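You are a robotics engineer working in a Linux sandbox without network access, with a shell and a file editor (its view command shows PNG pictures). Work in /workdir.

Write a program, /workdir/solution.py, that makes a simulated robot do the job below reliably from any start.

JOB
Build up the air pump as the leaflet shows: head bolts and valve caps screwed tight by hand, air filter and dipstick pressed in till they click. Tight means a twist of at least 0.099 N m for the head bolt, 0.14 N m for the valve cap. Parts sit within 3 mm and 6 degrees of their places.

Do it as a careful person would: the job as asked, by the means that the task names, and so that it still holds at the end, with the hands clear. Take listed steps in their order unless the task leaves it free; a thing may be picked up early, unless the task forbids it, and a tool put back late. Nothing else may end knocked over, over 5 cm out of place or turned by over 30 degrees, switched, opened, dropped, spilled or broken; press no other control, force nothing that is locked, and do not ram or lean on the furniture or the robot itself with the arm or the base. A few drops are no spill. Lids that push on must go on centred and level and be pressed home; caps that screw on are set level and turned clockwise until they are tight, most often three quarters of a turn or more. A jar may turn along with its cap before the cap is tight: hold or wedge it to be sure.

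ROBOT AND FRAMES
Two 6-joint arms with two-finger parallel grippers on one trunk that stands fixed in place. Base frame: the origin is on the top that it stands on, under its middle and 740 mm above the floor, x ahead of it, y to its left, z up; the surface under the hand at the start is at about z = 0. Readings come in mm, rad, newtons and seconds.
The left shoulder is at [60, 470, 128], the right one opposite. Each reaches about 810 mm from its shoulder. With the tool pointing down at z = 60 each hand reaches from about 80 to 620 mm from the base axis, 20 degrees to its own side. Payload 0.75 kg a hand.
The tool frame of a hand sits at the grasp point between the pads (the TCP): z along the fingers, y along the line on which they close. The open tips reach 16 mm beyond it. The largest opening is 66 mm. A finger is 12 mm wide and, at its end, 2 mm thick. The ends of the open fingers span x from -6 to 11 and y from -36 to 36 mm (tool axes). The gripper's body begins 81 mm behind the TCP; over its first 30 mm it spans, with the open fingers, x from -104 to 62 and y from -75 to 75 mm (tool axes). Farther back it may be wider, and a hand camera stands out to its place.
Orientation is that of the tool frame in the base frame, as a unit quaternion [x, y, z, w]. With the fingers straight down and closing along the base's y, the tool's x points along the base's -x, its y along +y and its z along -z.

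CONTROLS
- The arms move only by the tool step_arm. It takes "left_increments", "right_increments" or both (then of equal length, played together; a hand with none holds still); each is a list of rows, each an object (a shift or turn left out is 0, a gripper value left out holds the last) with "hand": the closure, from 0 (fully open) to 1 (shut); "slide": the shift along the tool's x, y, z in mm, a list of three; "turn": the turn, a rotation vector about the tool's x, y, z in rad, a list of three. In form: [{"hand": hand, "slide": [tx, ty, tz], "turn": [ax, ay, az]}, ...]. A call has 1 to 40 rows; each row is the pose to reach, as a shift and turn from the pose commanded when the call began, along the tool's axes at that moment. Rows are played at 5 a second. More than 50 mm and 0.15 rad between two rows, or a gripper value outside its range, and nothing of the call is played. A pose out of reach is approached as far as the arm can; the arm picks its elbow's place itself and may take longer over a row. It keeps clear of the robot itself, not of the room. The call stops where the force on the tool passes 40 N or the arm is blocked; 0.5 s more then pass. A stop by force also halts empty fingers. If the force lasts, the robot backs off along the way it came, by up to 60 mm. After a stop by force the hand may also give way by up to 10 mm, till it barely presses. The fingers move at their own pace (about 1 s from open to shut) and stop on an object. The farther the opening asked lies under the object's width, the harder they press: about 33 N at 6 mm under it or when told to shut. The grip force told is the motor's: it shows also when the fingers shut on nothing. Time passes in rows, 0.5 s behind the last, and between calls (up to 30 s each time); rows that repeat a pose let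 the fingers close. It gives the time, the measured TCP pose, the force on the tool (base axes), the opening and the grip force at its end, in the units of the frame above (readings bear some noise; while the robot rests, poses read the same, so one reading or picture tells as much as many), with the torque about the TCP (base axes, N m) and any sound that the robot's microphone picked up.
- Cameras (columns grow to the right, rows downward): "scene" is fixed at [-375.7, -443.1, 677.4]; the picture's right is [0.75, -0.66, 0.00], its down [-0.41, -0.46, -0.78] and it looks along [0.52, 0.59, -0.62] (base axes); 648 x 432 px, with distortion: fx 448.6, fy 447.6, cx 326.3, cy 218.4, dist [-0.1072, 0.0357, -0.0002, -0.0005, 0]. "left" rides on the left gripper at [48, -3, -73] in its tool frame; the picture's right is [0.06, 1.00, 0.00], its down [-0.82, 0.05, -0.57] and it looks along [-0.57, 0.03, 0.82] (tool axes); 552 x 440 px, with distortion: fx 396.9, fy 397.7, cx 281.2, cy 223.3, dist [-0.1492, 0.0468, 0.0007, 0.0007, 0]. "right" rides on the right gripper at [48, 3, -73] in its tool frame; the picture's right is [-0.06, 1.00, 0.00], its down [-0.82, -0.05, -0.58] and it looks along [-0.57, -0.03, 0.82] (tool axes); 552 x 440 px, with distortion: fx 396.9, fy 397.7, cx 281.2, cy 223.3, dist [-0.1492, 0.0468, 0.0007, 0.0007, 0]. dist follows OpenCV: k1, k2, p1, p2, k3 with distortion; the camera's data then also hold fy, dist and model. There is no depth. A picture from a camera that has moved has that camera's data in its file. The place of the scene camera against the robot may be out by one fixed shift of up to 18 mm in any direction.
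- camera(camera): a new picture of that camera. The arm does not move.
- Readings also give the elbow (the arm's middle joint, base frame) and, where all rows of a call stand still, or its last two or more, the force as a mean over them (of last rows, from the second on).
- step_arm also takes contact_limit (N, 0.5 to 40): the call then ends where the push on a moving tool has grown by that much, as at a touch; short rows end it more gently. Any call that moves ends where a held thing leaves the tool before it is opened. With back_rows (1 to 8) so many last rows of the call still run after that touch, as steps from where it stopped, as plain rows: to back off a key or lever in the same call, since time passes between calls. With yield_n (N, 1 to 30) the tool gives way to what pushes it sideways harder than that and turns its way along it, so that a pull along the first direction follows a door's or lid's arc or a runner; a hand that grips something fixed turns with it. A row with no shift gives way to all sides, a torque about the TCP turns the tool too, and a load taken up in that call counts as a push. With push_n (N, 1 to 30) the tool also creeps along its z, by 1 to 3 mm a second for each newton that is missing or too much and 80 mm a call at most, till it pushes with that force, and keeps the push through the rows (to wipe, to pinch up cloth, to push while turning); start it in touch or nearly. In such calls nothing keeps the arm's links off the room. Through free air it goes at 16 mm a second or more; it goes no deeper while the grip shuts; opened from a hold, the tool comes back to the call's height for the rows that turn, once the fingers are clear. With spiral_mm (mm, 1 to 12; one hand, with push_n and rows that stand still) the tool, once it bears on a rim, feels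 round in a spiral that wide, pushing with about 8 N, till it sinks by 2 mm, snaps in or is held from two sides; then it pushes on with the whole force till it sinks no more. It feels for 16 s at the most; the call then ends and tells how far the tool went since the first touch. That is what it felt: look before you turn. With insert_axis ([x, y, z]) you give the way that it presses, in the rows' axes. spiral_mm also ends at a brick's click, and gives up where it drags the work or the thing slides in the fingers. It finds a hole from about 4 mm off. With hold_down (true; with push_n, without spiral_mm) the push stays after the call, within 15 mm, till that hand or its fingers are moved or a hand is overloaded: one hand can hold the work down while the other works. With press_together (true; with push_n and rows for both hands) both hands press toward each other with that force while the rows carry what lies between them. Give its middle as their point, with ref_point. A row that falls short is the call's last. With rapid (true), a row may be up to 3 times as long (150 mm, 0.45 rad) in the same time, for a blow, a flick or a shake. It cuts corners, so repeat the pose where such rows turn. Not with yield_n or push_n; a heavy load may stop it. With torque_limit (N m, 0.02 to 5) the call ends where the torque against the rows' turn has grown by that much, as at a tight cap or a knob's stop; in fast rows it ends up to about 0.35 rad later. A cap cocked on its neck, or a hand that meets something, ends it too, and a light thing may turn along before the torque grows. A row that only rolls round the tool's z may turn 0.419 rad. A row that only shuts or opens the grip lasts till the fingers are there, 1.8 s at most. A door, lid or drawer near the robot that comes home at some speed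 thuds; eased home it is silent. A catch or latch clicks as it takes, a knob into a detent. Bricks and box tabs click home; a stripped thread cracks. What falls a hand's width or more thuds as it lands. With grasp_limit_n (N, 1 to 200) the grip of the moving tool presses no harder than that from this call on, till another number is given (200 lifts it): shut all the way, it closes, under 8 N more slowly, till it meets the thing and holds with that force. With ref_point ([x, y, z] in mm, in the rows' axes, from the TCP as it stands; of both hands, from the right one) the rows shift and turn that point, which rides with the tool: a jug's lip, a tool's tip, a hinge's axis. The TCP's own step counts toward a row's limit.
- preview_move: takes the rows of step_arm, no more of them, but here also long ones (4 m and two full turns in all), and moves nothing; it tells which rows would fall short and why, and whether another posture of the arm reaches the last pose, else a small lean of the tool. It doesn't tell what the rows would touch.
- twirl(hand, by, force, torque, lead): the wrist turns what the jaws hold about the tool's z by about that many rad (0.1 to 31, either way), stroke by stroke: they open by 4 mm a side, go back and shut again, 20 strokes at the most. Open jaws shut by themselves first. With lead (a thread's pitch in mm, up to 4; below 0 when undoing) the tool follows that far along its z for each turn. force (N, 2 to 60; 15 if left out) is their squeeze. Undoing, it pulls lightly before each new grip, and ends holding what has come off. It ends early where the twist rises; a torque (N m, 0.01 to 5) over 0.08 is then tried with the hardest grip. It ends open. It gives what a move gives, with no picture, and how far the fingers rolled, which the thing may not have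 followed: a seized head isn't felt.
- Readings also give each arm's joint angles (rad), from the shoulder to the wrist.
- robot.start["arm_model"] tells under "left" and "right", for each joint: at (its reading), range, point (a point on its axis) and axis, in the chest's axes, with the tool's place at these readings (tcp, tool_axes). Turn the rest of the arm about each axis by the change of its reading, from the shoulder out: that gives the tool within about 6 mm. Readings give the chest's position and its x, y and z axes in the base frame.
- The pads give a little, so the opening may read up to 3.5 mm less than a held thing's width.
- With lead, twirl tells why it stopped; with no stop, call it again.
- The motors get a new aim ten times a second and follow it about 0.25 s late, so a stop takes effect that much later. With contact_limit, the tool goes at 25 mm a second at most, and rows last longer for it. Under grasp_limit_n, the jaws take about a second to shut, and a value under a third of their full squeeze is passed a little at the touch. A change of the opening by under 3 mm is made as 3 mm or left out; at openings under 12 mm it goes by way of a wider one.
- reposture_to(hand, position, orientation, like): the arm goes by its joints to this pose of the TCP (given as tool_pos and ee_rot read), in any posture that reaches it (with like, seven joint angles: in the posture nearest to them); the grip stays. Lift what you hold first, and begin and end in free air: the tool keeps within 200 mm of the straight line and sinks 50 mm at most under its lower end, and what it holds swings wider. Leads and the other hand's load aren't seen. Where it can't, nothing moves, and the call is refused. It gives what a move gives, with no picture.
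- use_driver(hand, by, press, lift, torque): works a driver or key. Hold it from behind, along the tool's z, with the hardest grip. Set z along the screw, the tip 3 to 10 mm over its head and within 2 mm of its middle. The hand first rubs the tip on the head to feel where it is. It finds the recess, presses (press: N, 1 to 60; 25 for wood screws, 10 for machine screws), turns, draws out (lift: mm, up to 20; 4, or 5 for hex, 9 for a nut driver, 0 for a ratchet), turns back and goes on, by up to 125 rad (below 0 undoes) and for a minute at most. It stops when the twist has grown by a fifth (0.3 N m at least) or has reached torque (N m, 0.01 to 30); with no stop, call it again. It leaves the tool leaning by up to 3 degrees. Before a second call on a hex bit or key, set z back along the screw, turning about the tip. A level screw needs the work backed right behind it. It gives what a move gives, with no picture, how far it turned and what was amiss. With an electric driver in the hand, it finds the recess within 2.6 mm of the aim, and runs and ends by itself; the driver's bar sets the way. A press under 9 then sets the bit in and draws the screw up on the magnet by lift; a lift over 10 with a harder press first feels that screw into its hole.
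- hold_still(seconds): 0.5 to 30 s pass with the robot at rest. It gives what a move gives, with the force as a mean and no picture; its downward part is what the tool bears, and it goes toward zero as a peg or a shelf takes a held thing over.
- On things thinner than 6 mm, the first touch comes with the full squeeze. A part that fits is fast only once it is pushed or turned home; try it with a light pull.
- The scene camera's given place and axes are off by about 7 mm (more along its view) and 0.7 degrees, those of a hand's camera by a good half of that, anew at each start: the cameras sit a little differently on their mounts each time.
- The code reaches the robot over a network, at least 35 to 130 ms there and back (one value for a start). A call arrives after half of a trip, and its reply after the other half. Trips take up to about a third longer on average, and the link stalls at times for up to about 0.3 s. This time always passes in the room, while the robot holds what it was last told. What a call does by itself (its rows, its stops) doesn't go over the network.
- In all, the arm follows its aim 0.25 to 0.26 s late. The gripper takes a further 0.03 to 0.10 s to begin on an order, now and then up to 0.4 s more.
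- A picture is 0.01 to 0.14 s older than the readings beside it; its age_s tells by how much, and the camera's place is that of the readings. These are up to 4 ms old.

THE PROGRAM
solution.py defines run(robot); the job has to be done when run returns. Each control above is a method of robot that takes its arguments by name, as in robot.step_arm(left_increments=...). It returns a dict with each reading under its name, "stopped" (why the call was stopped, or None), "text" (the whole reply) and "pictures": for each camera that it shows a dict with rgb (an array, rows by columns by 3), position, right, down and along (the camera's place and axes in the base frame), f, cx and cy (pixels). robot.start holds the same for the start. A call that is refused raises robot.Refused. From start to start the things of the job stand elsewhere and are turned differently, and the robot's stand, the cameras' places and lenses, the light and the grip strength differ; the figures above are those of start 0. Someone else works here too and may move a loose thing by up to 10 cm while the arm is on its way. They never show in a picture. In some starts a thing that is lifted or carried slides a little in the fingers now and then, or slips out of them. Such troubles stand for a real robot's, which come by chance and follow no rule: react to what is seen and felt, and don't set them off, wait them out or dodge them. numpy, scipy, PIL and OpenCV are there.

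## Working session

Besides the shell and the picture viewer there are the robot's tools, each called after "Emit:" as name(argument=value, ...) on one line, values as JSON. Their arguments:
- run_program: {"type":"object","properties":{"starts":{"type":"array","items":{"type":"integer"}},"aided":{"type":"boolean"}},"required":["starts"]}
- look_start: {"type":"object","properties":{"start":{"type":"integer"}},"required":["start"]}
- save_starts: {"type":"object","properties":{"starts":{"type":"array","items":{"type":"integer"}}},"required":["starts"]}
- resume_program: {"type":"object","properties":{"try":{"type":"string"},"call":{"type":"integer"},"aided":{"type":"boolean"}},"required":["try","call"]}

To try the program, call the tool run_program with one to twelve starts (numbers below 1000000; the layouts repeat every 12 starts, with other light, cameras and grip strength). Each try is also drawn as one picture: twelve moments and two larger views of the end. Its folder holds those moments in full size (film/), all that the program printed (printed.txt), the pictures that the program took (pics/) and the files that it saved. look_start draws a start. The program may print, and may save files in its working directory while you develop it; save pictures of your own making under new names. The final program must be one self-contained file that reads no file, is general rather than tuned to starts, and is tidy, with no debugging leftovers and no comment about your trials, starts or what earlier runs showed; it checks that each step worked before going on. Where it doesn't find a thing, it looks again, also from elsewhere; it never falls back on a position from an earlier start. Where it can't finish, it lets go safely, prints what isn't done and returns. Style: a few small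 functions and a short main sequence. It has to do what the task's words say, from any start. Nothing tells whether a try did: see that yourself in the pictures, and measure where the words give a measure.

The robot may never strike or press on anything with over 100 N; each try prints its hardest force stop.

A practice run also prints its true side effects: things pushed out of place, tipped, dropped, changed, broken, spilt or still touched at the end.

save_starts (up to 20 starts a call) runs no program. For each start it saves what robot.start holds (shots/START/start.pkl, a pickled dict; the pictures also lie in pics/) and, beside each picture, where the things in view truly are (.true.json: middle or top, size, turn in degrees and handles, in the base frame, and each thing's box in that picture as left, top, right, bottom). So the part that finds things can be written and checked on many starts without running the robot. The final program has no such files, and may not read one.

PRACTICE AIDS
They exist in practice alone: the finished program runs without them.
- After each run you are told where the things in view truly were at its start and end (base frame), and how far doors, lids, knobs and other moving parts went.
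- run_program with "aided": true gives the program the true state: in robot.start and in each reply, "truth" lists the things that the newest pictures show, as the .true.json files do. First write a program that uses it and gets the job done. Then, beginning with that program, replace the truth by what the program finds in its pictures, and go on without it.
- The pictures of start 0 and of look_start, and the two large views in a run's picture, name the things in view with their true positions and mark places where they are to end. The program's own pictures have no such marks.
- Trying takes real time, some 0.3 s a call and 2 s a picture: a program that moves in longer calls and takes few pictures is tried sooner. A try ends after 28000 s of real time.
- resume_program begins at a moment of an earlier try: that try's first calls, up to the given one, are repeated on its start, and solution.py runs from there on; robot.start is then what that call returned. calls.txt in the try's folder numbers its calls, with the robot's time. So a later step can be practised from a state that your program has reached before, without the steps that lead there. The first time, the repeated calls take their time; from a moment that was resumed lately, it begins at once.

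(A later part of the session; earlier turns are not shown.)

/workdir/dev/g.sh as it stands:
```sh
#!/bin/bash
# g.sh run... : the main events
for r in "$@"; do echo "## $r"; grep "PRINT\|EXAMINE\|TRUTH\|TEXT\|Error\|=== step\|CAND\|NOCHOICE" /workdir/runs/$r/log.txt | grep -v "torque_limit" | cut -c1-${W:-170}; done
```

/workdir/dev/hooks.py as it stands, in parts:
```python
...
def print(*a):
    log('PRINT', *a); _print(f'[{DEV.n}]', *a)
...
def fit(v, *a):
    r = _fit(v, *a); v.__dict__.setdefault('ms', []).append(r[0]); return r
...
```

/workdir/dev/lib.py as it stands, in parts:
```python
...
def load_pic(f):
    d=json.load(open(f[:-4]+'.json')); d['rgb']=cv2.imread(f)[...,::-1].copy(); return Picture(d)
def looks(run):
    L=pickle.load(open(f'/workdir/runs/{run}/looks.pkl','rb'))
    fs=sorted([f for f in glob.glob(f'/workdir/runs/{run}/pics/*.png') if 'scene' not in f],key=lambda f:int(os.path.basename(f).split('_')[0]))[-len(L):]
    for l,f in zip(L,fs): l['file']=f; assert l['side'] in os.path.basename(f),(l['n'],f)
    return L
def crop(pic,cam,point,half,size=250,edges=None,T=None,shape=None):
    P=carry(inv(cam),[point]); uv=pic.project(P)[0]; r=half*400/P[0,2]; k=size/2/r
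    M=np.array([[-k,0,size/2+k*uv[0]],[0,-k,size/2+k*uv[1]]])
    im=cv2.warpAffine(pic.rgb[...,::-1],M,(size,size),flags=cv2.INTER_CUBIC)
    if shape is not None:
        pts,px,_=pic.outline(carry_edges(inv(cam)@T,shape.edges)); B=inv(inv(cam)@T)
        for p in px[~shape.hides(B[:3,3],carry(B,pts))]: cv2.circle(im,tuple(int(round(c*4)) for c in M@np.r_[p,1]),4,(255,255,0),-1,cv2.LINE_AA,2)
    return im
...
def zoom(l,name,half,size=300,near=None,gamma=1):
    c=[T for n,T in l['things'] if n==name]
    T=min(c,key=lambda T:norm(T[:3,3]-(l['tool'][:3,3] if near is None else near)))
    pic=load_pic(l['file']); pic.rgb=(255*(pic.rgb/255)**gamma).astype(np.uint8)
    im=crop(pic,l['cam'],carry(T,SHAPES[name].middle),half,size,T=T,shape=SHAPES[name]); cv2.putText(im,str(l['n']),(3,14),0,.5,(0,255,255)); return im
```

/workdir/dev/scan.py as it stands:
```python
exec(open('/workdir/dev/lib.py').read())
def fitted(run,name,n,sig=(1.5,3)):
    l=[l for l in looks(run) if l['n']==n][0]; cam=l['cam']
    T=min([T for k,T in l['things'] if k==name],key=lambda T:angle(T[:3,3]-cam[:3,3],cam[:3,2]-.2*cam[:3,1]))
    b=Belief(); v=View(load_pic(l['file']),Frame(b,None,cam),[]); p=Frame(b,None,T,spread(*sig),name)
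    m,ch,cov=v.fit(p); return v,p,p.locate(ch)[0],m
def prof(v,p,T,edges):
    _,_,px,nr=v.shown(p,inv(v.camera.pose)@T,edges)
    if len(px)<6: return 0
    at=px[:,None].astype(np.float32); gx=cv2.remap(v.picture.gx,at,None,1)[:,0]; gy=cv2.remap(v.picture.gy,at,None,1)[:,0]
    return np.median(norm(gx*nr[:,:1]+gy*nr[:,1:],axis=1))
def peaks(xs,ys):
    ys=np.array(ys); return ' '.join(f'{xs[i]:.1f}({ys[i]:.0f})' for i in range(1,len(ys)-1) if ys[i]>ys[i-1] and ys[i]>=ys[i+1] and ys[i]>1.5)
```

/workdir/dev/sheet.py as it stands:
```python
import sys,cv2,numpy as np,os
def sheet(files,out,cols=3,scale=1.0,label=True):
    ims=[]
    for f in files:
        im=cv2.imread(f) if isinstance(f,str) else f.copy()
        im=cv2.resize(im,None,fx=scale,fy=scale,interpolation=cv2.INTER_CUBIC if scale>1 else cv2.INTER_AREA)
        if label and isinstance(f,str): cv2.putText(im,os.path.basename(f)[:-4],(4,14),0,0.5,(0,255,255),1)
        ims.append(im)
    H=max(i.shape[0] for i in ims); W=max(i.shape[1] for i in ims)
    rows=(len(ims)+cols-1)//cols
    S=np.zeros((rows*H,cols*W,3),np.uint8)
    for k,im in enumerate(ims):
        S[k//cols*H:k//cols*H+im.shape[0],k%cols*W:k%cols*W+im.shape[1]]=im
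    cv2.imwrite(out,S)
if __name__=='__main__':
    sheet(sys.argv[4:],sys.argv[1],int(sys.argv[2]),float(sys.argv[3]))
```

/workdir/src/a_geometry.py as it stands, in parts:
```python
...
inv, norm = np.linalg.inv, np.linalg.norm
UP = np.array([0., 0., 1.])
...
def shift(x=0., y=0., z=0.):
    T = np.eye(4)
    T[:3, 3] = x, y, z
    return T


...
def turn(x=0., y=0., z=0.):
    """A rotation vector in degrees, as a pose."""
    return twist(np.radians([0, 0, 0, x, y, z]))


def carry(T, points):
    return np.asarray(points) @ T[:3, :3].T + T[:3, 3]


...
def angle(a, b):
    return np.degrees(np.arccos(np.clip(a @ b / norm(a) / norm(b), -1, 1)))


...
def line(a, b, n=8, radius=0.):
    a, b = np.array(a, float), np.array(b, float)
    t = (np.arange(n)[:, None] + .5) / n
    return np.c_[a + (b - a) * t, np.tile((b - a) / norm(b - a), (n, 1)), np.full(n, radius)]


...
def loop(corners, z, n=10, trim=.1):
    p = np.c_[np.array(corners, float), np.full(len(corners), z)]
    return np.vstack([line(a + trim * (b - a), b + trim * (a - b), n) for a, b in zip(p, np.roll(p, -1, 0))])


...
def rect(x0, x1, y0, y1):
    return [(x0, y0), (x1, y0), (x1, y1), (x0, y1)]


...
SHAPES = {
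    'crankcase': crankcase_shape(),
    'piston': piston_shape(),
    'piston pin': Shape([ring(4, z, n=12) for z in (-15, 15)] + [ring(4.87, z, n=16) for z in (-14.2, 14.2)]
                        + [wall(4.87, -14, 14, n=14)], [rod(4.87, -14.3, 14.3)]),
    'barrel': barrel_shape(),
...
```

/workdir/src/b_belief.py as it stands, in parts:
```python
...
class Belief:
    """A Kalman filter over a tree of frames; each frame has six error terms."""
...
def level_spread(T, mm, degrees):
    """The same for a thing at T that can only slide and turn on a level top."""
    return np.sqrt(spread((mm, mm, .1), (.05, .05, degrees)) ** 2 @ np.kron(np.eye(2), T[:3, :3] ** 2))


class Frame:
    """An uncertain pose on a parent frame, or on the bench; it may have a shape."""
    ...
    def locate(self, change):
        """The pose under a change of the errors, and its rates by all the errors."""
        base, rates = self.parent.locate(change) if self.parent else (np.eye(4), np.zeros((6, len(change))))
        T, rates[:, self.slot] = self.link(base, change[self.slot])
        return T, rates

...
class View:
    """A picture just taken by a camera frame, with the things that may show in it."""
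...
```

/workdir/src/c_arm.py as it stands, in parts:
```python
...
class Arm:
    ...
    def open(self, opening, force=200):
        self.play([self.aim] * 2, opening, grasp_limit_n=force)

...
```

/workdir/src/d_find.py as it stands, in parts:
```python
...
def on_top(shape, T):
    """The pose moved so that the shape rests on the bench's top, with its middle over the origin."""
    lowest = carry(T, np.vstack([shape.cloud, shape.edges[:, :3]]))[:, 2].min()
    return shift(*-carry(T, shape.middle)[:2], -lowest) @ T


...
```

```bash
cd /workdir; dev/g.sh 039_start0;  awk -F'[][]' '$2>=690 && $2<=790' runs/039_start0/log.txt | cut -c1-190 | grep -v "track on\|track loose crank\|track loose head\|track loose valve"
```

```text
## 039_start0
[535] === step 1 start_pin () clock 678 real 0 cpu 1
[578] PRINT dev drop piston pin [ 93.83 -37.54  56.80]
[579] PRINT start_pin: the piston pin was dropped on purpose
[635] CAND piston pin 0.71@101,-47,5 0.40@95,-60,21 0.39@26,-104,5 0.38@40,-108,21 0.37@95,-37,21 0.36@177,109,5 0.36@23,-116,5
[655] EXAMINE piston pin True [100.19 -47.40   4.90] tilt 90 toward 117
[655] TRUTH piston pin [([100.0, -46.0, 5.0], 27.0, 90, [-1.0, 11.0])]
[741] TRUTH piston pin [([155.0, 35.0, 82.0], 4.0, 91, [75.0, 88.0])]
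[741] PRINT start_pin: the piston pin does not sit right
[762] NOCHOICE left 20
[830] TRUTH piston pin [([155.0, 38.0, 82.0], 0.0, 90, [76.0, 88.0])]
[830] === step 2 push_pin () clock 1024 real 271 cpu 56
[851] TRUTH piston pin [([155.0, 48.0, 82.0], 0.0, 90, [75.0, 88.0])]
[851] TRUTH piston [([155.0, 47.0, 82.0], -90.0, 0, [65.0, 99.0])]
[851] TRUTH []
[851] === step 3 fit_barrel () clock 1047 real 286 cpu 57
[889] PRINT dev drop barrel [ 40.19 205.51 129.92]
[890] TEXT step_arm {'grasp_limit_n': 200} heard: thud
[890] PRINT fit_barrel: the barrel was dropped on purpose
[948] CAND barrel 0.45@-80,279,29 0.41@-45,-21,29 0.40@-95,299,29 0.40@341,-171,25 0.36@-24,218,29 0.31@97,21,29 0.30@-55,341,29 0.29@-36,32,29 0.27@-6,299,25
[963] EXAMINE barrel False [-57.49 267.68  32.57] tilt 81 toward -33
[963] TRUTH barrel [([-48.0, 263.0, 29.0], 152.0, 90, [0.0, 58.0])]
[975] NOCHOICE right 54
[976] NOCHOICE right 54
[977] EXAMINE barrel True [-63.60 -20.49  32.12] tilt 82 toward 0
[977] NOCHOICE right 54
[980] NOCHOICE right 408
[987] NOCHOICE left 408
[989] NOCHOICE right 408
[991] NOCHOICE left 408
[991] PRINT fit_barrel: no hand has room to take the barrel
[997] NOCHOICE right 54
[999] NOCHOICE right 54
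[1000] PRINT fit_barrel: the barrel is not where it was
[1056] CAND barrel 0.46@-80,279,29 0.42@-44,-22,29 0.36@-27,216,29 0.28@-43,20,29 0.23@64,358,29 0.20@71,222,29
[1071] EXAMINE barrel False [-60.08 268.34  32.19] tilt 83 toward -25
[1071] TRUTH barrel [([-48.0, 263.0, 29.0], 152.0, 90, [0.0, 58.0])]
[1083] NOCHOICE right 54
[1084] NOCHOICE right 54
[1085] EXAMINE barrel True [-64.15 -29.02  32.84] tilt 81 toward -0
[1085] NOCHOICE right 54
[1088] NOCHOICE right 432
[1095] NOCHOICE left 432
[1097] NOCHOICE right 432
[1099] NOCHOICE left 432
[1099] PRINT fit_barrel: no hand has room to take the barrel
[1105] NOCHOICE right 54
[1113] PRINT fit_barrel: the barrel is not where it was
[1171] CAND barrel 0.46@-81,279,29 0.40@341,-172,25 0.38@-88,43,29 0.37@-24,218,29 0.28@-52,340,29 0.28@-42,-27,29 0.27@315,-110,54 0.25@-5,-112,25 0.23@64,358,29
[1186] EXAMINE barrel False [-68.66 272.52  40.35] tilt 127 toward 147
[1186] TRUTH barrel [([-48.0, 263.0, 29.0], 152.0, 90, [0.0, 58.0])]
[1205] EXAMINE barrel True [ 374.64 -193.32   29.86] tilt 88 toward 0
[1218] PRINT fit_barrel: the barrel is not where it was
[1276] CAND barrel 0.45@-80,279,29 0.37@-94,299,29 0.27@-38,30,29 0.27@-46,-19,29 0.25@148,141,54 0.23@77,-89,25 0.20@72,223,29 0.18@173,-94,54
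[1291] EXAMINE barrel False [-55.94 268.82  32.93] tilt 81 toward -34
[1291] TRUTH barrel [([-48.0, 263.0, 29.0], 152.0, 90, [0.0, 58.0])]
[1307] EXAMINE barrel False [-68.87 276.59  31.49] tilt 70 toward -45
[1307] TRUTH barrel [([-48.0, 263.0, 29.0], 152.0, 90, [0.0, 58.0])]
[1361] CAND barrel 0.54@-24,245,29 0.43@-83,285,29 0.42@456,-172,52 0.42@279,-28,25 0.42@37,-109,29 0.40@280,-43,25 0.38@7,294,29 0.38@-16,220,29 0.36@159,444,29
[1376] EXAMINE barrel True [-36.74 254.66  28.53] tilt 90 toward 148
[1376] TRUTH barrel [([-48.0, 263.0, 29.0], 152.0, 90, [0.0, 58.0])]
[1392] PRINT fit_barrel: the barrel is not where it was
[1450] CAND barrel 0.39@-73,287,29 0.39@344,-173,26 0.38@-20,299,29 0.38@-85,285,29 0.36@4,260,29 0.29@-37,30,29 0.24@-43,-24,29 0.22@69,359,29 0.21@-6,-111,25
[1465] EXAMINE barrel False [-48.03 272.68  30.50] tilt 88 toward -1
[1465] TRUTH barrel [([-33.0, 275.0, 29.0], 164.0, 90, [0.0, 58.0])]
[1485] EXAMINE barrel True [ 377.75 -193.22   29.66] tilt 88 toward 0
[1497] PRINT fit_barrel: the barrel is not where it was
[1499] PRINT Not done
[690] r 3 piston pin [-53.95 -94.74  23.57] z [-26.22  50.95] yaw 117 lag [ 0.52 -0.41  0.37] F [-1.00  2.00 -2.00] M -0.02 w 8.6 32.8
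[691] r 3 piston pin [-53.11 -95.52  27.15] z [-26.01  51.05] yaw 117 lag [-0.15  0.01  1.22] F [ 1.00 -0.00 -3.00] M -0.01 w 8.6 33.4
[692] r 3 piston pin [-53.97 -96.09  30.61] z [-26.18  50.97] yaw 117 lag [0.55 0.51 1.72] F [-0.00  0.00 -4.00] M -0.02 w 8.6 33.0
[693] r 3 piston pin [-54.63 -95.89  34.85] z [-26.77  50.66] yaw 118 lag [1.32 0.48 1.62] F [ 0.00  0.00 -2.00] M 0.01 w 8.6 32.8
[695] r 8 piston pin [ -1.95 -68.49  81.92] z [ 0.19 57.30] yaw 90 lag [1.94 0.47 0.07] F [-0.00 -5.00 -1.00] M -0.01 w 8.6 33.3
[696]   track held piston pin 0.70 moved [-0.31  1.38  0.98] at [-11.85   0.32  16.25] r[-59.51 -56.19  73.13]
[697] r 3 piston pin [ -0.03 -60.48  82.98] z [-1.76 57.27] yaw 89 lag [-1.12 -0.56 -0.45] F [-1.00 -5.00 -0.00] M 0.04 w 8.6 32.8
[698] r 3 piston pin [  0.21 -57.30  82.36] z [-0.93 57.29] yaw 88 lag [-1.38  0.23 -0.29] F [-2.00 -4.00 -0.00] M 0.03 w 8.6 32.8
[699] r 3 piston pin [  1.35 -53.82  81.76] z [-0.46 57.30] yaw 88 lag [-2.50 -0.28  0.23] F [-1.00 -6.00 -0.00] M 0.00 w 8.6 32.4
[700] r 3 piston pin [  1.40 -50.53  82.29] z [-0.30 57.30] yaw 87 lag [-3.22 -0.59 -0.28] F [-2.00 -4.00 -0.00] M -0.01 w 8.6 33.0
[701]   track held piston pin 0.70 moved [ 0.03 -0.02  0.01] at [-11.84   0.29  16.23] r[-59.34 -56.12  73.22]
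[701]   track loose dipstick 0.53 moved [-0.02 -0.03 -0.12] at [219.32 272.87   4.04] r[ 0.00 -0.00  0.00]
[702] r 3 piston pin [  0.74 -44.29  81.89] z [ 0.13 57.30] yaw 87 lag [-0.03 -0.41 -0.15] F [-2.00 -5.00 -1.00] M 0.01 w 8.6 33.1
[703] r 3 piston pin [  0.95 -40.61  81.91] z [ 0.12 57.30] yaw 87 lag [-0.57 -0.79 -0.14] F [-1.00 -6.00 -0.00] M -0.02 w 8.6 32.4
[704] r 3 piston pin [  0.93 -37.93  82.93] z [ 0.10 57.30] yaw 87 lag [-1.02 -0.48 -1.13] F [-1.00 -5.00 -1.00] M -0.03 w 8.6 33.2
[705] r 2 piston pin [ -1.26 -36.26  81.82] z [ 0.16 57.30] yaw 87 lag [ 0.73 -0.15 -0.63] F [-1.00 -5.00 -0.00] M 0.00 w 8.6 33.2
[706]   track held piston pin 0.64 moved [ 0.02 -0.01  0.08] at [-11.85   0.27  16.15] r[-59.23 -56.06  73.27]
[706]   track loose dipstick 0.57 moved [ 0.40 -0.05  0.17] at [219.33 272.87   4.05] r[ 0.00 -0.00  0.00]
[707] r 1 piston pin [ -1.40 -33.85  81.68] z [-0.44 57.30] yaw 88 lag [ 0.98 -2.55  0.23] F [-2.00 -2.00  0.00] M 0.04 w 8.6 33.0
[708] r 1 piston pin [ -0.65 -34.28  82.34] z [-0.09 57.30] yaw 87 lag [ 1.29 -3.57 -0.08] F [ 2.00  6.00 -1.00] M -0.01 w 8.6 32.5
[709] r 1 piston pin [  0.39 -35.93  81.42] z [ 0.28 57.30] yaw 87 lag [ 0.74 -3.13  0.53] F [ 1.00  6.00 -2.00] M 0.01 w 8.6 33.2
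[710] r 3 piston pin [ -0.28 -35.76  82.14] z [ 0.09 57.30] yaw 87 lag [ 0.52  1.39 -0.41] F [-0.00 -5.00  0.00] M 0.02 w 8.6 33.1
[711] r 3 piston pin [  0.22 -33.87  82.56] z [ 0.08 57.30] yaw 87 lag [ 0.01  1.01 -0.80] F [-2.00 -4.00 -1.00] M 0.01 w 8.6 32.4
[712] r 3 piston pin [  0.23 -32.67  82.06] z [ 0.08 57.30] yaw 87 lag [-0.02  1.32 -0.47] F [-2.00 -4.00 -1.00] M -0.02 w 8.6 32.7
[713] r 3 piston pin [  0.53 -31.28  82.27] z [ 0.07 57.30] yaw 87 lag [-0.34  1.43 -0.66] F [-1.00 -5.00 -1.00] M -0.02 w 8.6 32.9
[714] r 3 piston pin [  2.07 -29.50  82.61] z [ 0.11 57.30] yaw 87 lag [-2.05  1.04 -1.17] F [-1.00 -5.00 -1.00] M 0.02 w 8.6 32.9
[715] r 4 piston pin [  0.91 -28.21  82.20] z [ 0.01 57.30] yaw 87 lag [-2.03  1.22 -1.01] F [-2.00 -5.00  0.00] M -0.03 w 8.6 33.2
[716] r 3 piston pin [  0.29 -27.27  82.57] z [ 0.06 57.30] yaw 87 lag [-1.83  1.79 -1.34] F [-2.00 -4.00 -0.00] M -0.01 w 8.6 32.7
[717] r 3 piston pin [  0.32 -25.46  82.30] z [ 0.07 57.30] yaw 87 lag [-1.88  1.47 -1.26] F [-1.00 -6.00 -1.00] M 0.02 w 8.6 32.9
[718] r 3 piston pin [  0.46 -23.64  82.07] z [ 0.07 57.30] yaw 87 lag [-2.04  1.16 -1.01] F [-1.00 -6.00 -0.00] M 0.03 w 8.6 32.7
[719] r 3 piston pin [  0.36 -22.52  82.02] z [ 0.06 57.30] yaw 87 lag [-2.07  1.56 -0.91] F [-2.00 -5.00 -0.00] M 0.01 w 8.6 33.2
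[720] r 3 piston pin [  0.21 -21.00  82.17] z [ 0.09 57.30] yaw 87 lag [-1.95  1.57 -1.00] F [-2.00 -6.00 -0.00] M -0.04 w 8.6 33.4
[721] r 3 piston pin [  0.30 -19.41  82.49] z [ 0.08 57.30] yaw 87 lag [-2.05  1.50 -1.27] F [-0.00 -6.00 -1.00] M 0.00 w 8.6 33.3
[722] r 3 piston pin [  0.28 -18.05  82.34] z [ 0.07 57.30] yaw 87 lag [-2.08  1.62 -1.28] F [-1.00 -5.00 -1.00] M -0.02 w 8.6 32.9
[723] r 3 piston pin [  0.00 -16.92  82.20] z [ 0.07 57.30] yaw 87 lag [-1.79  2.03 -1.12] F [-1.00 -5.00  0.00] M -0.02 w 8.6 33.3
[724] r 3 piston pin [  0.27 -14.65  82.27] z [-0.02 57.30] yaw 87 lag [-2.09  1.25 -1.20] F [-1.00 -5.00 -0.00] M -0.03 w 8.6 33.5
[725] r 3 piston pin [  0.35 -13.75  82.27] z [-0.11 57.30] yaw 87 lag [-2.20  1.86 -1.19] F [-0.00 -6.00  0.00] M -0.03 w 8.6 32.8
[726] r 3 piston pin [  0.29 -11.97  82.17] z [-0.29 57.30] yaw 88 lag [-2.28  1.57 -1.10] F [-1.00 -6.00 -0.00] M 0.01 w 8.6 32.9
[727] r 3 piston pin [  0.14 -10.45  82.24] z [-0.17 57.30] yaw 87 lag [-2.24  1.47 -1.29] F [ 0.00 -5.00  1.00] M 0.02 w 8.6 33.0
[728]   track held piston pin 0.56 moved [ 0.00 -0.03  0.00] at [-11.82   0.27  16.14] r[-59.23 -56.06  73.27]
[729] r 1 tcp [ -0.05 -27.62  95.23] z [-0.34 14.37] yaw 88 lag [-0.36  0.03 -0.37] F [ 1.00  6.00 -1.00] M 0.00 w 8.6 32.7
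[730] r 2 tcp [ -0.20 -29.40  95.29] z [-0.36 14.06] yaw 88 lag [-0.26  1.83 -0.47] F [ 0.00 -2.00 -1.00] M -0.03 w 20.5 0.0
[731] r 6 tcp [ -0.80 -62.09  95.91] z [-0.35 14.56] yaw 87 lag [ 0.44 -0.27 -1.16] F [1.00 5.00 0.00] M 0.01 w 20.5 0.1
[735] r 13 tcp [ 12.36 -28.03 143.81] z [-3.31  4.03] yaw 129 lag [-2.52  0.23 -0.68] F [-1.00 -7.00 -3.00] M 0.00 w 65.9 0.1
[739] r 22 tcp [-16.91 -20.39 144.36] z [4.48 2.67] yaw 32 lag [ 0.71 -1.97  0.64] F [-2.00 -6.00 -2.00] M 0.01 w 65.9 0.0
[740] r 2 tcp [-17.41 -19.99 144.34] z [4.41 2.39] yaw 29 lag [ 0.73 -2.24  0.69] F [-1.00 -8.00 -2.00] M 0.02 w 65.9 0.1
[741] SITS piston pin False [-0.14 -3.93 -0.05] 1.3
[741] TRUTH piston pin [([155.0, 35.0, 82.0], 4.0, 91, [75.0, 88.0])]
[741] PRINT start_pin: the piston pin does not sit right
[742] r 1 tcp [-18.64 -20.08 143.62] z [4.45 2.18] yaw 29 lag [ 0.98 -0.97  0.71] F [-0.00 -6.00 -2.00] M 0.03 w 65.9 0.0
[743] l 1 tcp [ 75.42 353.28 259.26] z [-0.48 -1.27] yaw -30 lag [ 1.40 -1.30  0.70] F [-0.00 -0.00  1.00] M 0.03 w 65.9 0.0
[746] r 21 tcp [ -11.13 -115.99  226.00] z [  0.01 -19.09] yaw 90 lag [-0.00 -1.89 -1.46] F [2.00 7.00 1.00] M 0.02 w 65.9 0.0
[749] r 19 tcp [  75.08 -448.61  258.19] z [-0.30  0.88] yaw 31 lag [-0.64  0.23  1.79] F [2.00 1.00 2.00] M -0.01 w 65.9 0.0
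[752] l 19 tcp [ -2.24  -5.52 182.15] z [-2.23 10.43] yaw -78 lag [-1.56 -0.14  4.08] F [-1.00  7.00 -2.00] M 0.04 w 65.9 0.1
[753]   track loose piston pin 0.71 moved [-0.01  0.32 -0.16] at [155.01  33.48  81.80] r[   0.26 -125.42 -128.85]
[756] l 22 tcp [-10.63 -26.13 156.23] z [7.51 0.88] yaw 5 lag [-0.08  0.11 -0.20] F [-1.00  5.00 -2.00] M -0.00 w 65.9 0.0
[757] l 17 tcp [-16.65 -39.95 138.83] z [ 9.96 17.16] yaw 60 lag [ 1.00  0.75 -0.43] F [-0.00  8.00 -1.00] M 0.01 w 65.9 0.0
[758]   track loose air filter 0.70 moved [-0.07  0.03 -0.20] at [219.14 334.73  20.04] r[ 0.00 -0.01  0.00]
[758]   track loose dipstick 0.63 moved [-0.02  0.01 -0.02] at [219.39 272.73   4.04] r[ 0.00 -0.00  0.00]
[761] l 4 tcp [-10.41 -42.20 137.80] z [ 6.80 18.54] yaw 70 lag [-0.09  0.59  0.67] F [-0.00  8.00 -1.00] M -0.02 w 65.9 0.0
[762]   track loose air filter 0.71 moved [-0.02  0.02 -0.08] at [219.14 334.73  20.03] r[ 0.01 -0.01  0.00]
[762]   track loose dipstick 0.57 moved [-0.01  0.01  0.01] at [219.38 272.74   4.05] r[ 0.00 -0.00  0.00]
[762] NOCHOICE left 20
[764] l 22 tcp [ 64.47 309.83 244.67] z [ 1.95 -1.62] yaw -19 lag [ 1.86 -1.59  2.22] F [ 1.00  0.00 -2.00] M 0.03 w 65.9 0.0
[765] l 6 tcp [ 73.27 353.40 258.88] z [-0.21 -0.98] yaw -30 lag [ 2.53 -2.29  1.35] F [-1.00 -1.00 -2.00] M -0.01 w 65.9 0.0
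[769] CHOICE right ['7.6/11/32', '15.0/12/32', '5.5/11/30', '15.0/13/30']
[771] r 22 tcp [  5.44 -51.59 135.16] z [ 0.50 29.00] yaw 90 lag [-5.70  2.07  6.67] F [-1.00 -5.00 -1.00] M 0.05 w 65.9 0.1
[772]   track loose piston pin 0.66 moved [ 0.16 -0.00  0.00] at [155.08  33.56  81.78] r[  0.28 125.30 129.03]
[774] r 3 tcp [ -0.92 -33.78 117.19] z [ 0.06 29.98] yaw 90 lag [ 0.57 -0.10 -0.78] F [-1.00 -5.00 -0.00] M 0.03 w 65.9 0.0
[775]   track loose piston pin 0.67 moved [-0.20  0.01  0.03] at [155.06  33.56  81.81] r[  0.44 125.01 129.17]
[776] r 2 tcp [ -0.64 -32.02 118.25] z [ 0.06 30.39] yaw 90 lag [ 0.57 -1.90 -1.78] F [-0.00 -2.00  1.00] M 0.04 w 26.0 0.0
[777] r 3 tcp [ -0.60 -33.68 107.95] z [ 0.34 30.17] yaw 90 lag [0.14 0.71 0.20] F [1.00 1.00 1.00] M 0.04 w 26.0 0.0
[778] r 3 tcp [ -1.31 -33.73 101.04] z [ 0.12 30.17] yaw 90 lag [1.05 0.81 0.47] F [ 0.00 -1.00  2.00] M 0.03 w 26.0 0.0
[779] r 3 tcp [ -1.50 -33.02  97.54] z [ 0.07 30.24] yaw 90 lag [1.79 0.11 0.11] F [0.00 1.00 3.00] M 0.05 w 26.0 0.0
[780] r 3 tcp [ -1.14 -33.33  94.92] z [ 0.25 30.29] yaw 90 lag [2.05 0.03 0.24] F [-0.00  1.00  2.00] M 0.07 w 26.0 0.0
[781] r 3 tcp [ -1.29 -33.43  93.93] z [ 0.19 30.36] yaw 90 lag [ 2.59 -0.07 -0.76] F [0.00 1.00 3.00] M 0.03 w 26.0 0.1
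[782] r 3 tcp [ -1.16 -34.21  91.10] z [ 0.20 30.23] yaw 90 lag [2.92 0.59 0.04] F [-0.00  1.00  2.00] M 0.04 w 26.0 0.0
[783]   track loose piston pin 0.68 moved [ 0.21 -0.09 -0.03] at [155.07  33.54  81.78] r[  0.21 125.19 129.19]
[784] r 1 tcp [ -1.28 -34.21  89.88] z [ 0.11 30.01] yaw 90 lag [ 0.71 -0.04  1.22] F [-1.00 -3.00  0.00] M 0.00 w 26.0 0.0
[785] r 1 tcp [ -0.17 -34.12  91.10] z [ 0.03 30.02] yaw 90 lag [0.33 0.06 1.07] F [ 0.00 -1.00 -2.00] M -0.04 w 26.0 0.0
[786] r 2 tcp [  0.61 -33.24  92.51] z [ 0.16 30.10] yaw 90 lag [-0.47 -0.84 -0.33] F [1.00 0.00 0.00] M 0.00 w 8.6 32.7
[787] r 3 piston pin [ -0.11 -15.78  84.68] z [ 0.17 57.27] yaw 90 lag [0.70 0.80 7.10] F [ 1.00  6.00 -8.00] M -0.04 w 8.6 32.9
[788] r 3 piston pin [ -0.85 -18.49  85.64] z [ 0.26 57.30] yaw 90 lag [ 1.40  3.73 15.70] F [  0.00   6.00 -15.00] M -0.01 w 8.6 33.1
[789] r 1 piston pin [ -0.62 -18.59  84.97] z [ 0.14 57.30] yaw 90 lag [-0.20  0.10  0.70] F [-1.00 -1.00  3.00] M 0.03 w 8.6 33.6
```

```bash
cd /workdir; grep -A1 "EXAMINE barrel" runs/039_start0/log.txt | grep -c .; grep "hyps" runs/039_start0/log.txt | awk -F'[][]' '$2==963||$2==977||$2==1205||$2==1376' | cut -c1-500; python3 - <<'E'
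exec(open('/workdir/dev/lib.py').read())
L=looks('039_start0')
ims=[]
for lo,hi in ((949,963),(964,977),(1187,1205),(1362,1376)):
    for l in L:
        if lo<=l['n']<=hi: ims.append(zoom(l,'barrel',75,330))
sheet(ims,'/workdir/v/s.png',6 if len(ims)>9 else 3)
E
```

```text
32
[963]   hyps 119/158:0.26x176 117/145:0.37x63 119/150:0.27x188 | 68/-34:0.37x200 69/-34:0.36x134 76/-30:0.17x200 | 116/143:0.29x176 120/146:0.47x68 121/137:0.24x176 | 115/145:0.33x176 122/146:0.45x76 119/143:0.16x176 | 72/-30:0.32x200 69/-31:0.38x176 81/-32:0.17x200 | 81/-34:0.55x64 69/-31:0.32x176 94/-35:0.23x200 | 69/-28:0.30x200 69/-34:0.35x176 78/-34:0.18x212 | 73/-31:0.27x200 71/-29:0.28x176 84/-30:0.19x200 | 70/-34:0.32x200 69/-29:0.27x85 80/-40:0.20x200 | 117/149:0.28x176 133/145:0.38x62 
[977]   hyps 82/0:0.72x185 81/0:0.74x188 81/0:0.74x188 | - - - | 98/180:0.39x211 98/180:0.41x212 98/180:0.41x212 | 60/20:0.23x128 63/10:0.25x121 63/13:0.17x121 | 97/180:0.36x210 99/-180:0.44x212 99/-180:0.44x212 | 98/-176:0.27x209 99/-180:0.42x212 99/-180:0.42x212 | 80/-1:0.52x176 82/-0:0.68x176 81/-0:0.73x176 | 81/5:0.49x188 82/-0:0.67x176 82/-0:0.65x176 | 99/180:0.38x210 99/-180:0.45x212 99/-180:0.45x212 | 97/-174:0.32x200 100/179:0.45x200 100/179:0.46x200 | 65/7:0.22x136 64/0:0.10x43 56/19:0.
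[1205]   hyps 87/0:0.71x188 102/2:0.17x212 82/-2:0.55x190 | 91/179:0.38x212 86/-173:0.11x188 99/179:0.40x212 | 93/-180:0.44x212 86/-173:0.10x188 99/-180:0.42x212 | 87/0:0.69x188 94/1:0.16x210 83/-1:0.42x190 | 93/-180:0.44x212 83/178:0.11x176 98/180:0.41x212 | 93/-180:0.43x212 86/-173:0.10x188 99/-180:0.43x212 | 88/-2:0.58x188 96/-5:0.13x192 81/0:0.68x192 | 88/-2:0.57x186 96/-5:0.14x179 81/0:0.68x192 | 90/178:0.39x212 85/-176:0.08x175 99/179:0.40x212 | 87/-2:0.50x188 94/-2:0.10x212 81/0:0.71x188 
[1376]   hyps 90/148:0.46x62 90/146:0.60x212 91/146:0.40x176 | 92/-34:0.60x62 92/-34:0.48x188 91/-36:0.44x200 | 73/146:0.30x200 81/147:0.37x212 67/146:0.78x132 | 73/145:0.33x200 83/142:0.20x212 66/146:0.76x176 | 73/145:0.26x200 73/147:0.35x212 67/146:0.76x154 | 87/146:0.54x70 102/149:0.30x212 91/146:0.43x176 | 118/-32:0.35x176 117/-37:0.24x176 122/-34:0.52x50 | 72/144:0.28x200 84/143:0.18x200 70/143:0.47x82 | 118/-34:0.35x176 118/-33:0.24x188 121/-34:0.55x50 | 67/158:0.23x200 77/156:0.23x200 69/
```

View /workdir/v/s.png

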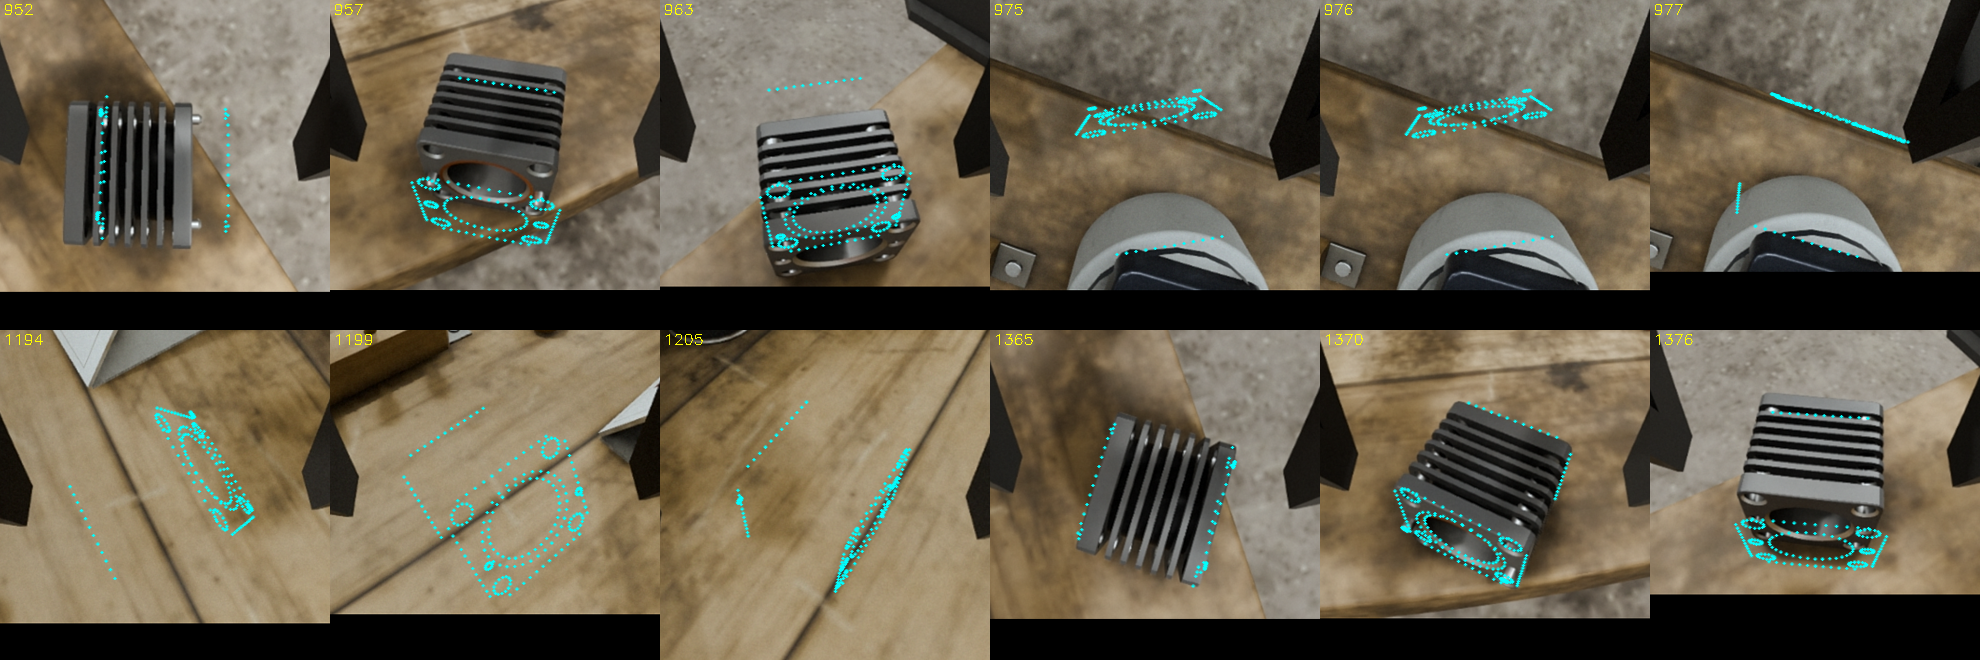

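```bash
cd /workdir; cat dev/cmp.py; cat > /tmp/t.py <<'E'
exec(open('/workdir/dev/scan.py').read())
L=looks('030_start0')+looks('030_start1')
side=rect(-28.9,28.9,-28.9,28.9)
c=[]
for l in L:
    for n,T in l['things']:
        if n=='barrel':
            e=carry(inv(T),l['cam'][:3,3]); p=carry(inv(l['cam'])@T,[(0,0,25)])
            if norm(e)<230 and abs(p[0,0]/p[0,2])<.4 and abs(p[0,1]/p[0,2])<.4: c.append((angle(e-(0,0,25),UP),l,T))
c.sort(key=lambda x:-x[0]); ims=[]
for a,l,T in c[:40:5]:
    b=Belief(); v=View(load_pic(l['file']),Frame(b,None,l['cam']),[Frame(b,None,P,name=n) for n,P in l['things'] if n and n!='barrel']); p=Frame(b,None,T,name='barrel')
    zs=np.arange(-2,52,.2)
    print(l['n'],f'{a:.0f}',peaks(zs,[prof(v,p,T,loop(side,z,12)) for z in zs]))
    ims.append(zoom(l,'barrel',50,330))
sheet(ims,'/workdir/v/s.png',4)
E
python3 /tmp/t.py
```

```text
# cmp.py name runs... : fits with the old and the new shapes
exec(open('/workdir/dev/lib.py').read())
O={}; exec(open('/workdir/src_old3/a_geometry.py').read(),O); NEW=dict(SHAPES)
for name in sys.argv[1].split(','):
    rows={}
    for run in sys.argv[2:]:
        for l in looks(run):
            idx={'piston':(0,1),'barrel':(3,),'valve':(13,),'valve cap':(17,19),'valve spring':(15,),'head':(4,),'air filter':(21,),'dipstick':(22,)}[name]
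            if l['step'] not in idx: continue
            c=[k for k,(n,T) in enumerate(l['things']) if n==name]
            if not c: continue
            k=min(c,key=lambda k:norm(l['things'][k][1][:3,3]-l['tool'][:3,3]))
            if norm(l['things'][k][1][:3,3]-l['cam'][:3,3])>230: continue
            pic=load_pic(l['file']); res=[]
            for S in (O['SHAPES'],NEW):
                b=Belief(); th=[]
                for j,(n,T) in enumerate(l['things']):
                    f=Frame(b,None,T,spread(.8,1) if j==k else np.zeros(6),n); f.shape=finger_shape(l['opening']) if not n else S[n] if j==k else SHAPES[n]; th.append(f)
                v=View(pic,Frame(b,None,l['cam']),th); m,ch,cov=v.fit(th[k]); res.append((m,th[k].locate(ch)[0] if m else None))
            if res[0][0] and res[1][0]:
                z=l['things'][k][1][2,3]; kind='held' if l['held'] else 'loose' if z<25 else 'on'
                mid=SHAPES[name].middle; d=carry(res[1][1],mid)-carry(res[0][1],mid)
                rows.setdefault(kind,[]).append([res[0][0],res[1][0],norm(d[:2]),d[2],angle(res[0][1][:3,2],res[1][1][:3,2])])
    for kind,r in rows.items():
        r=np.array(r); print(name,kind,len(r),'mean',r.mean(0),'min match',r[:,:2].min(0),'max',np.abs(r[:,2:]).max(0))
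1891 80 -1.6(2) 0.4(10) 7.8(2) 8.4(2) 9.4(3) 10.2(2) 11.8(8) 14.4(2) 15.4(2) 16.2(3) 18.0(7) 20.0(2) 21.0(2) 21.8(6) 24.2(9) 26.4(4) 27.8(3) 30.4(11) 32.8(3) 33.4(3) 36.6(9) 38.8(4) 42.8(9)
1871 67 9.2(2) 9.6(2) 13.2(2) 15.0(2) 15.6(2) 18.2(3) 20.2(3) 20.8(3) 21.8(4) 24.0(6) 26.2(2) 27.0(2) 28.0(3) 30.0(6) 32.4(2) 33.0(2) 33.8(3) 36.4(5) 38.8(2) 39.8(2) 40.6(2) 42.6(7) 48.8(6) 50.0(16)
1435 42 
1847 32 
1803 31 
1318 30 
1613 29 
1096 28 -0.4(14) 2.0(14) 4.4(15) 5.8(15) 7.4(14) 11.2(15) 13.4(15) 14.4(15) 15.6(15) 16.2(15) 19.2(15) 20.0(15) 22.2(16) 24.2(15) 25.6(15) 29.0(15) 29.8(15) 31.6(14) 33.0(14) 33.4(14) 34.8(13) 37.0(14) 37.6(15) 38.2(13) 38.8(14) 41.2(14) 41.6(14) 42.6(13) 43.2(13) 43.6(13) 44.8(11) 45.4(11) 46.4(12) 47.0(12) 47.4(12) 48.0(12) 49.6(13) 50.6(12)
```

View /workdir/v/s.png

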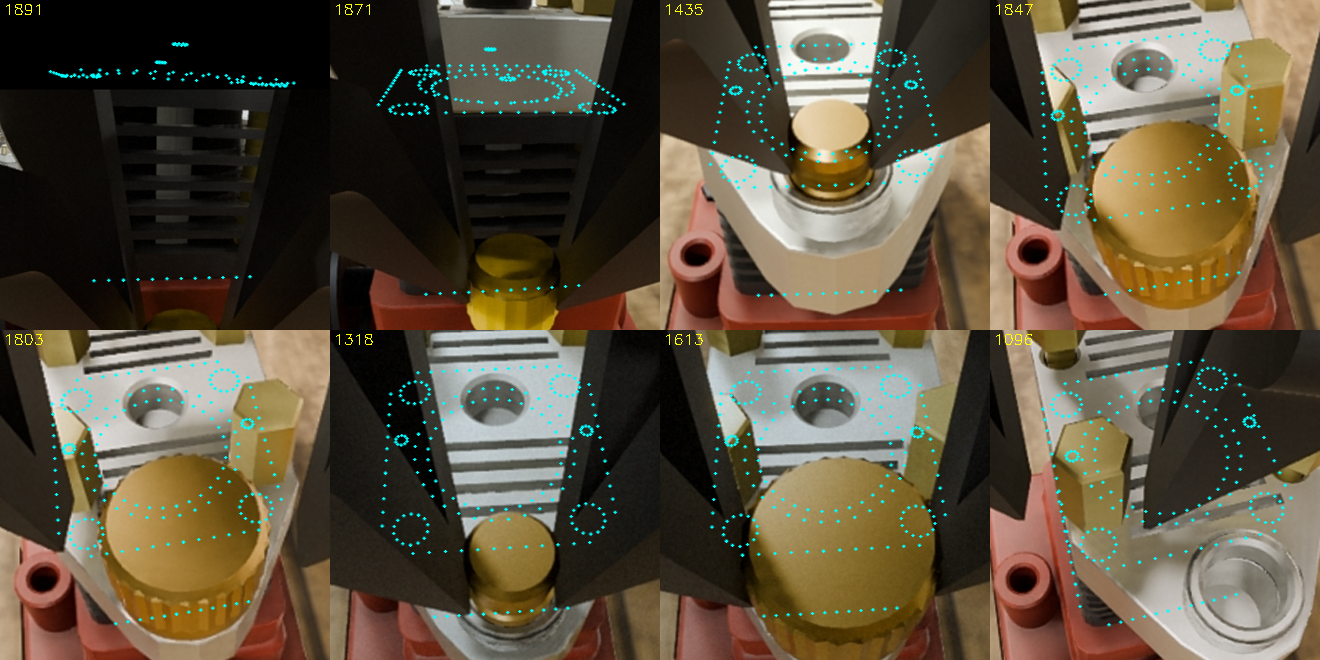

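```bash
cd /workdir; cat > /tmp/t.py <<'E'
exec(open('/workdir/dev/scan.py').read())
L=looks('039_start0')
side=rect(-28.9,28.9,-28.9,28.9)
T0=shift(-48,262,0)@turn(z=148)@on_top(SHAPES['barrel'],turn(y=90)@turn(z=90))
ims=[]
for l in L:
    if l['n'] in (952,957,963,1365,1370,1376):
        b=Belief(); v=View(load_pic(l['file']),Frame(b,None,l['cam']),[]); p=Frame(b,None,T0,level_spread(T0,2,2),name='barrel')
        m,ch,cov=v.fit(p); T=p.locate(ch)[0]
        zs=np.arange(-3,58,.2)
        s=np.sign(T[2,1]); 
        print(l['n'],f'{m:.2f}',carry(T,SHAPES['barrel'].middle),peaks(zs,[prof(v,p,T,line((-22,28.9*s,z),(22,28.9*s,z),16)) for z in zs]))
        ims.append(crop(v.picture,l['cam'],carry(T,(0,0,25)),55,400,T=T,shape=SHAPES['barrel']))
sheet(ims,'/workdir/v/s.png',3)
E
python3 /tmp/t.py
```

```text
952 0.40 [-45.33 261.1   28.91] 0.0(13) 8.0(23) 9.0(11) 9.6(9) 11.6(33) 14.2(21) 15.4(12) 17.8(32) 20.4(22) 21.4(13) 24.0(33) 26.8(24) 30.2(33) 33.0(28) 36.4(34) 39.0(31) 42.4(33) 49.8(12) 51.8(2) 52.8(2) 53.2(2) 54.2(2)
957 0.65 [-45.43 259.19  28.91] 0.2(11) 8.2(27) 11.6(26) 14.4(27) 17.8(26) 20.6(28) 24.2(24) 26.8(24) 30.4(23) 33.0(21) 36.4(25) 39.2(22) 41.2(3) 42.8(24) 49.0(5) 50.2(9) 54.0(11) 54.8(11) 55.4(11) 55.8(11) 56.2(11) 56.6(8)
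963 0.48 [-45.59 259.4   28.9 ] -2.6(7) -2.0(7) 0.6(14) 8.8(25) 10.4(2) 12.0(29) 13.6(3) 15.0(27) 16.6(2) 17.0(2) 18.4(34) 18.8(30) 19.8(4) 21.2(33) 24.4(33) 26.0(4) 27.6(36) 31.0(33) 32.2(6) 33.6(38) 36.8(35) 37.2(34) 38.6(6) 40.0(35) 43.4(35) 49.6(3) 50.0(3) 50.4(3)
1365 0.44 [-45.67 259.36  28.9 ] 0.6(12) 8.6(22) 12.0(30) 14.8(26) 18.2(30) 20.8(28) 22.6(2) 24.6(28) 27.0(27) 29.0(2) 30.6(30) 33.4(27) 36.8(27) 39.6(30) 43.0(27) 50.2(10) 52.4(2)
1370 0.59 [-45.79 259.1   28.9 ] 0.2(15) 8.2(21) 11.8(22) 14.4(20) 16.2(3) 18.0(24) 20.6(20) 22.6(3) 24.2(26) 26.8(22) 28.8(3) 30.4(23) 33.0(19) 35.0(4) 36.8(24) 39.0(17) 41.4(7) 42.8(27) 49.2(5) 50.2(10) 52.8(9) 54.0(12) 55.6(2) 57.2(2)
1376 0.52 [-45.83 259.4   28.89] 0.2(26) 8.4(40) 12.0(40) 14.8(40) 18.2(39) 21.0(41) 24.4(40) 27.2(41) 30.4(40) 33.4(41) 36.8(40) 39.6(39) 42.8(40) 50.0(5)
```

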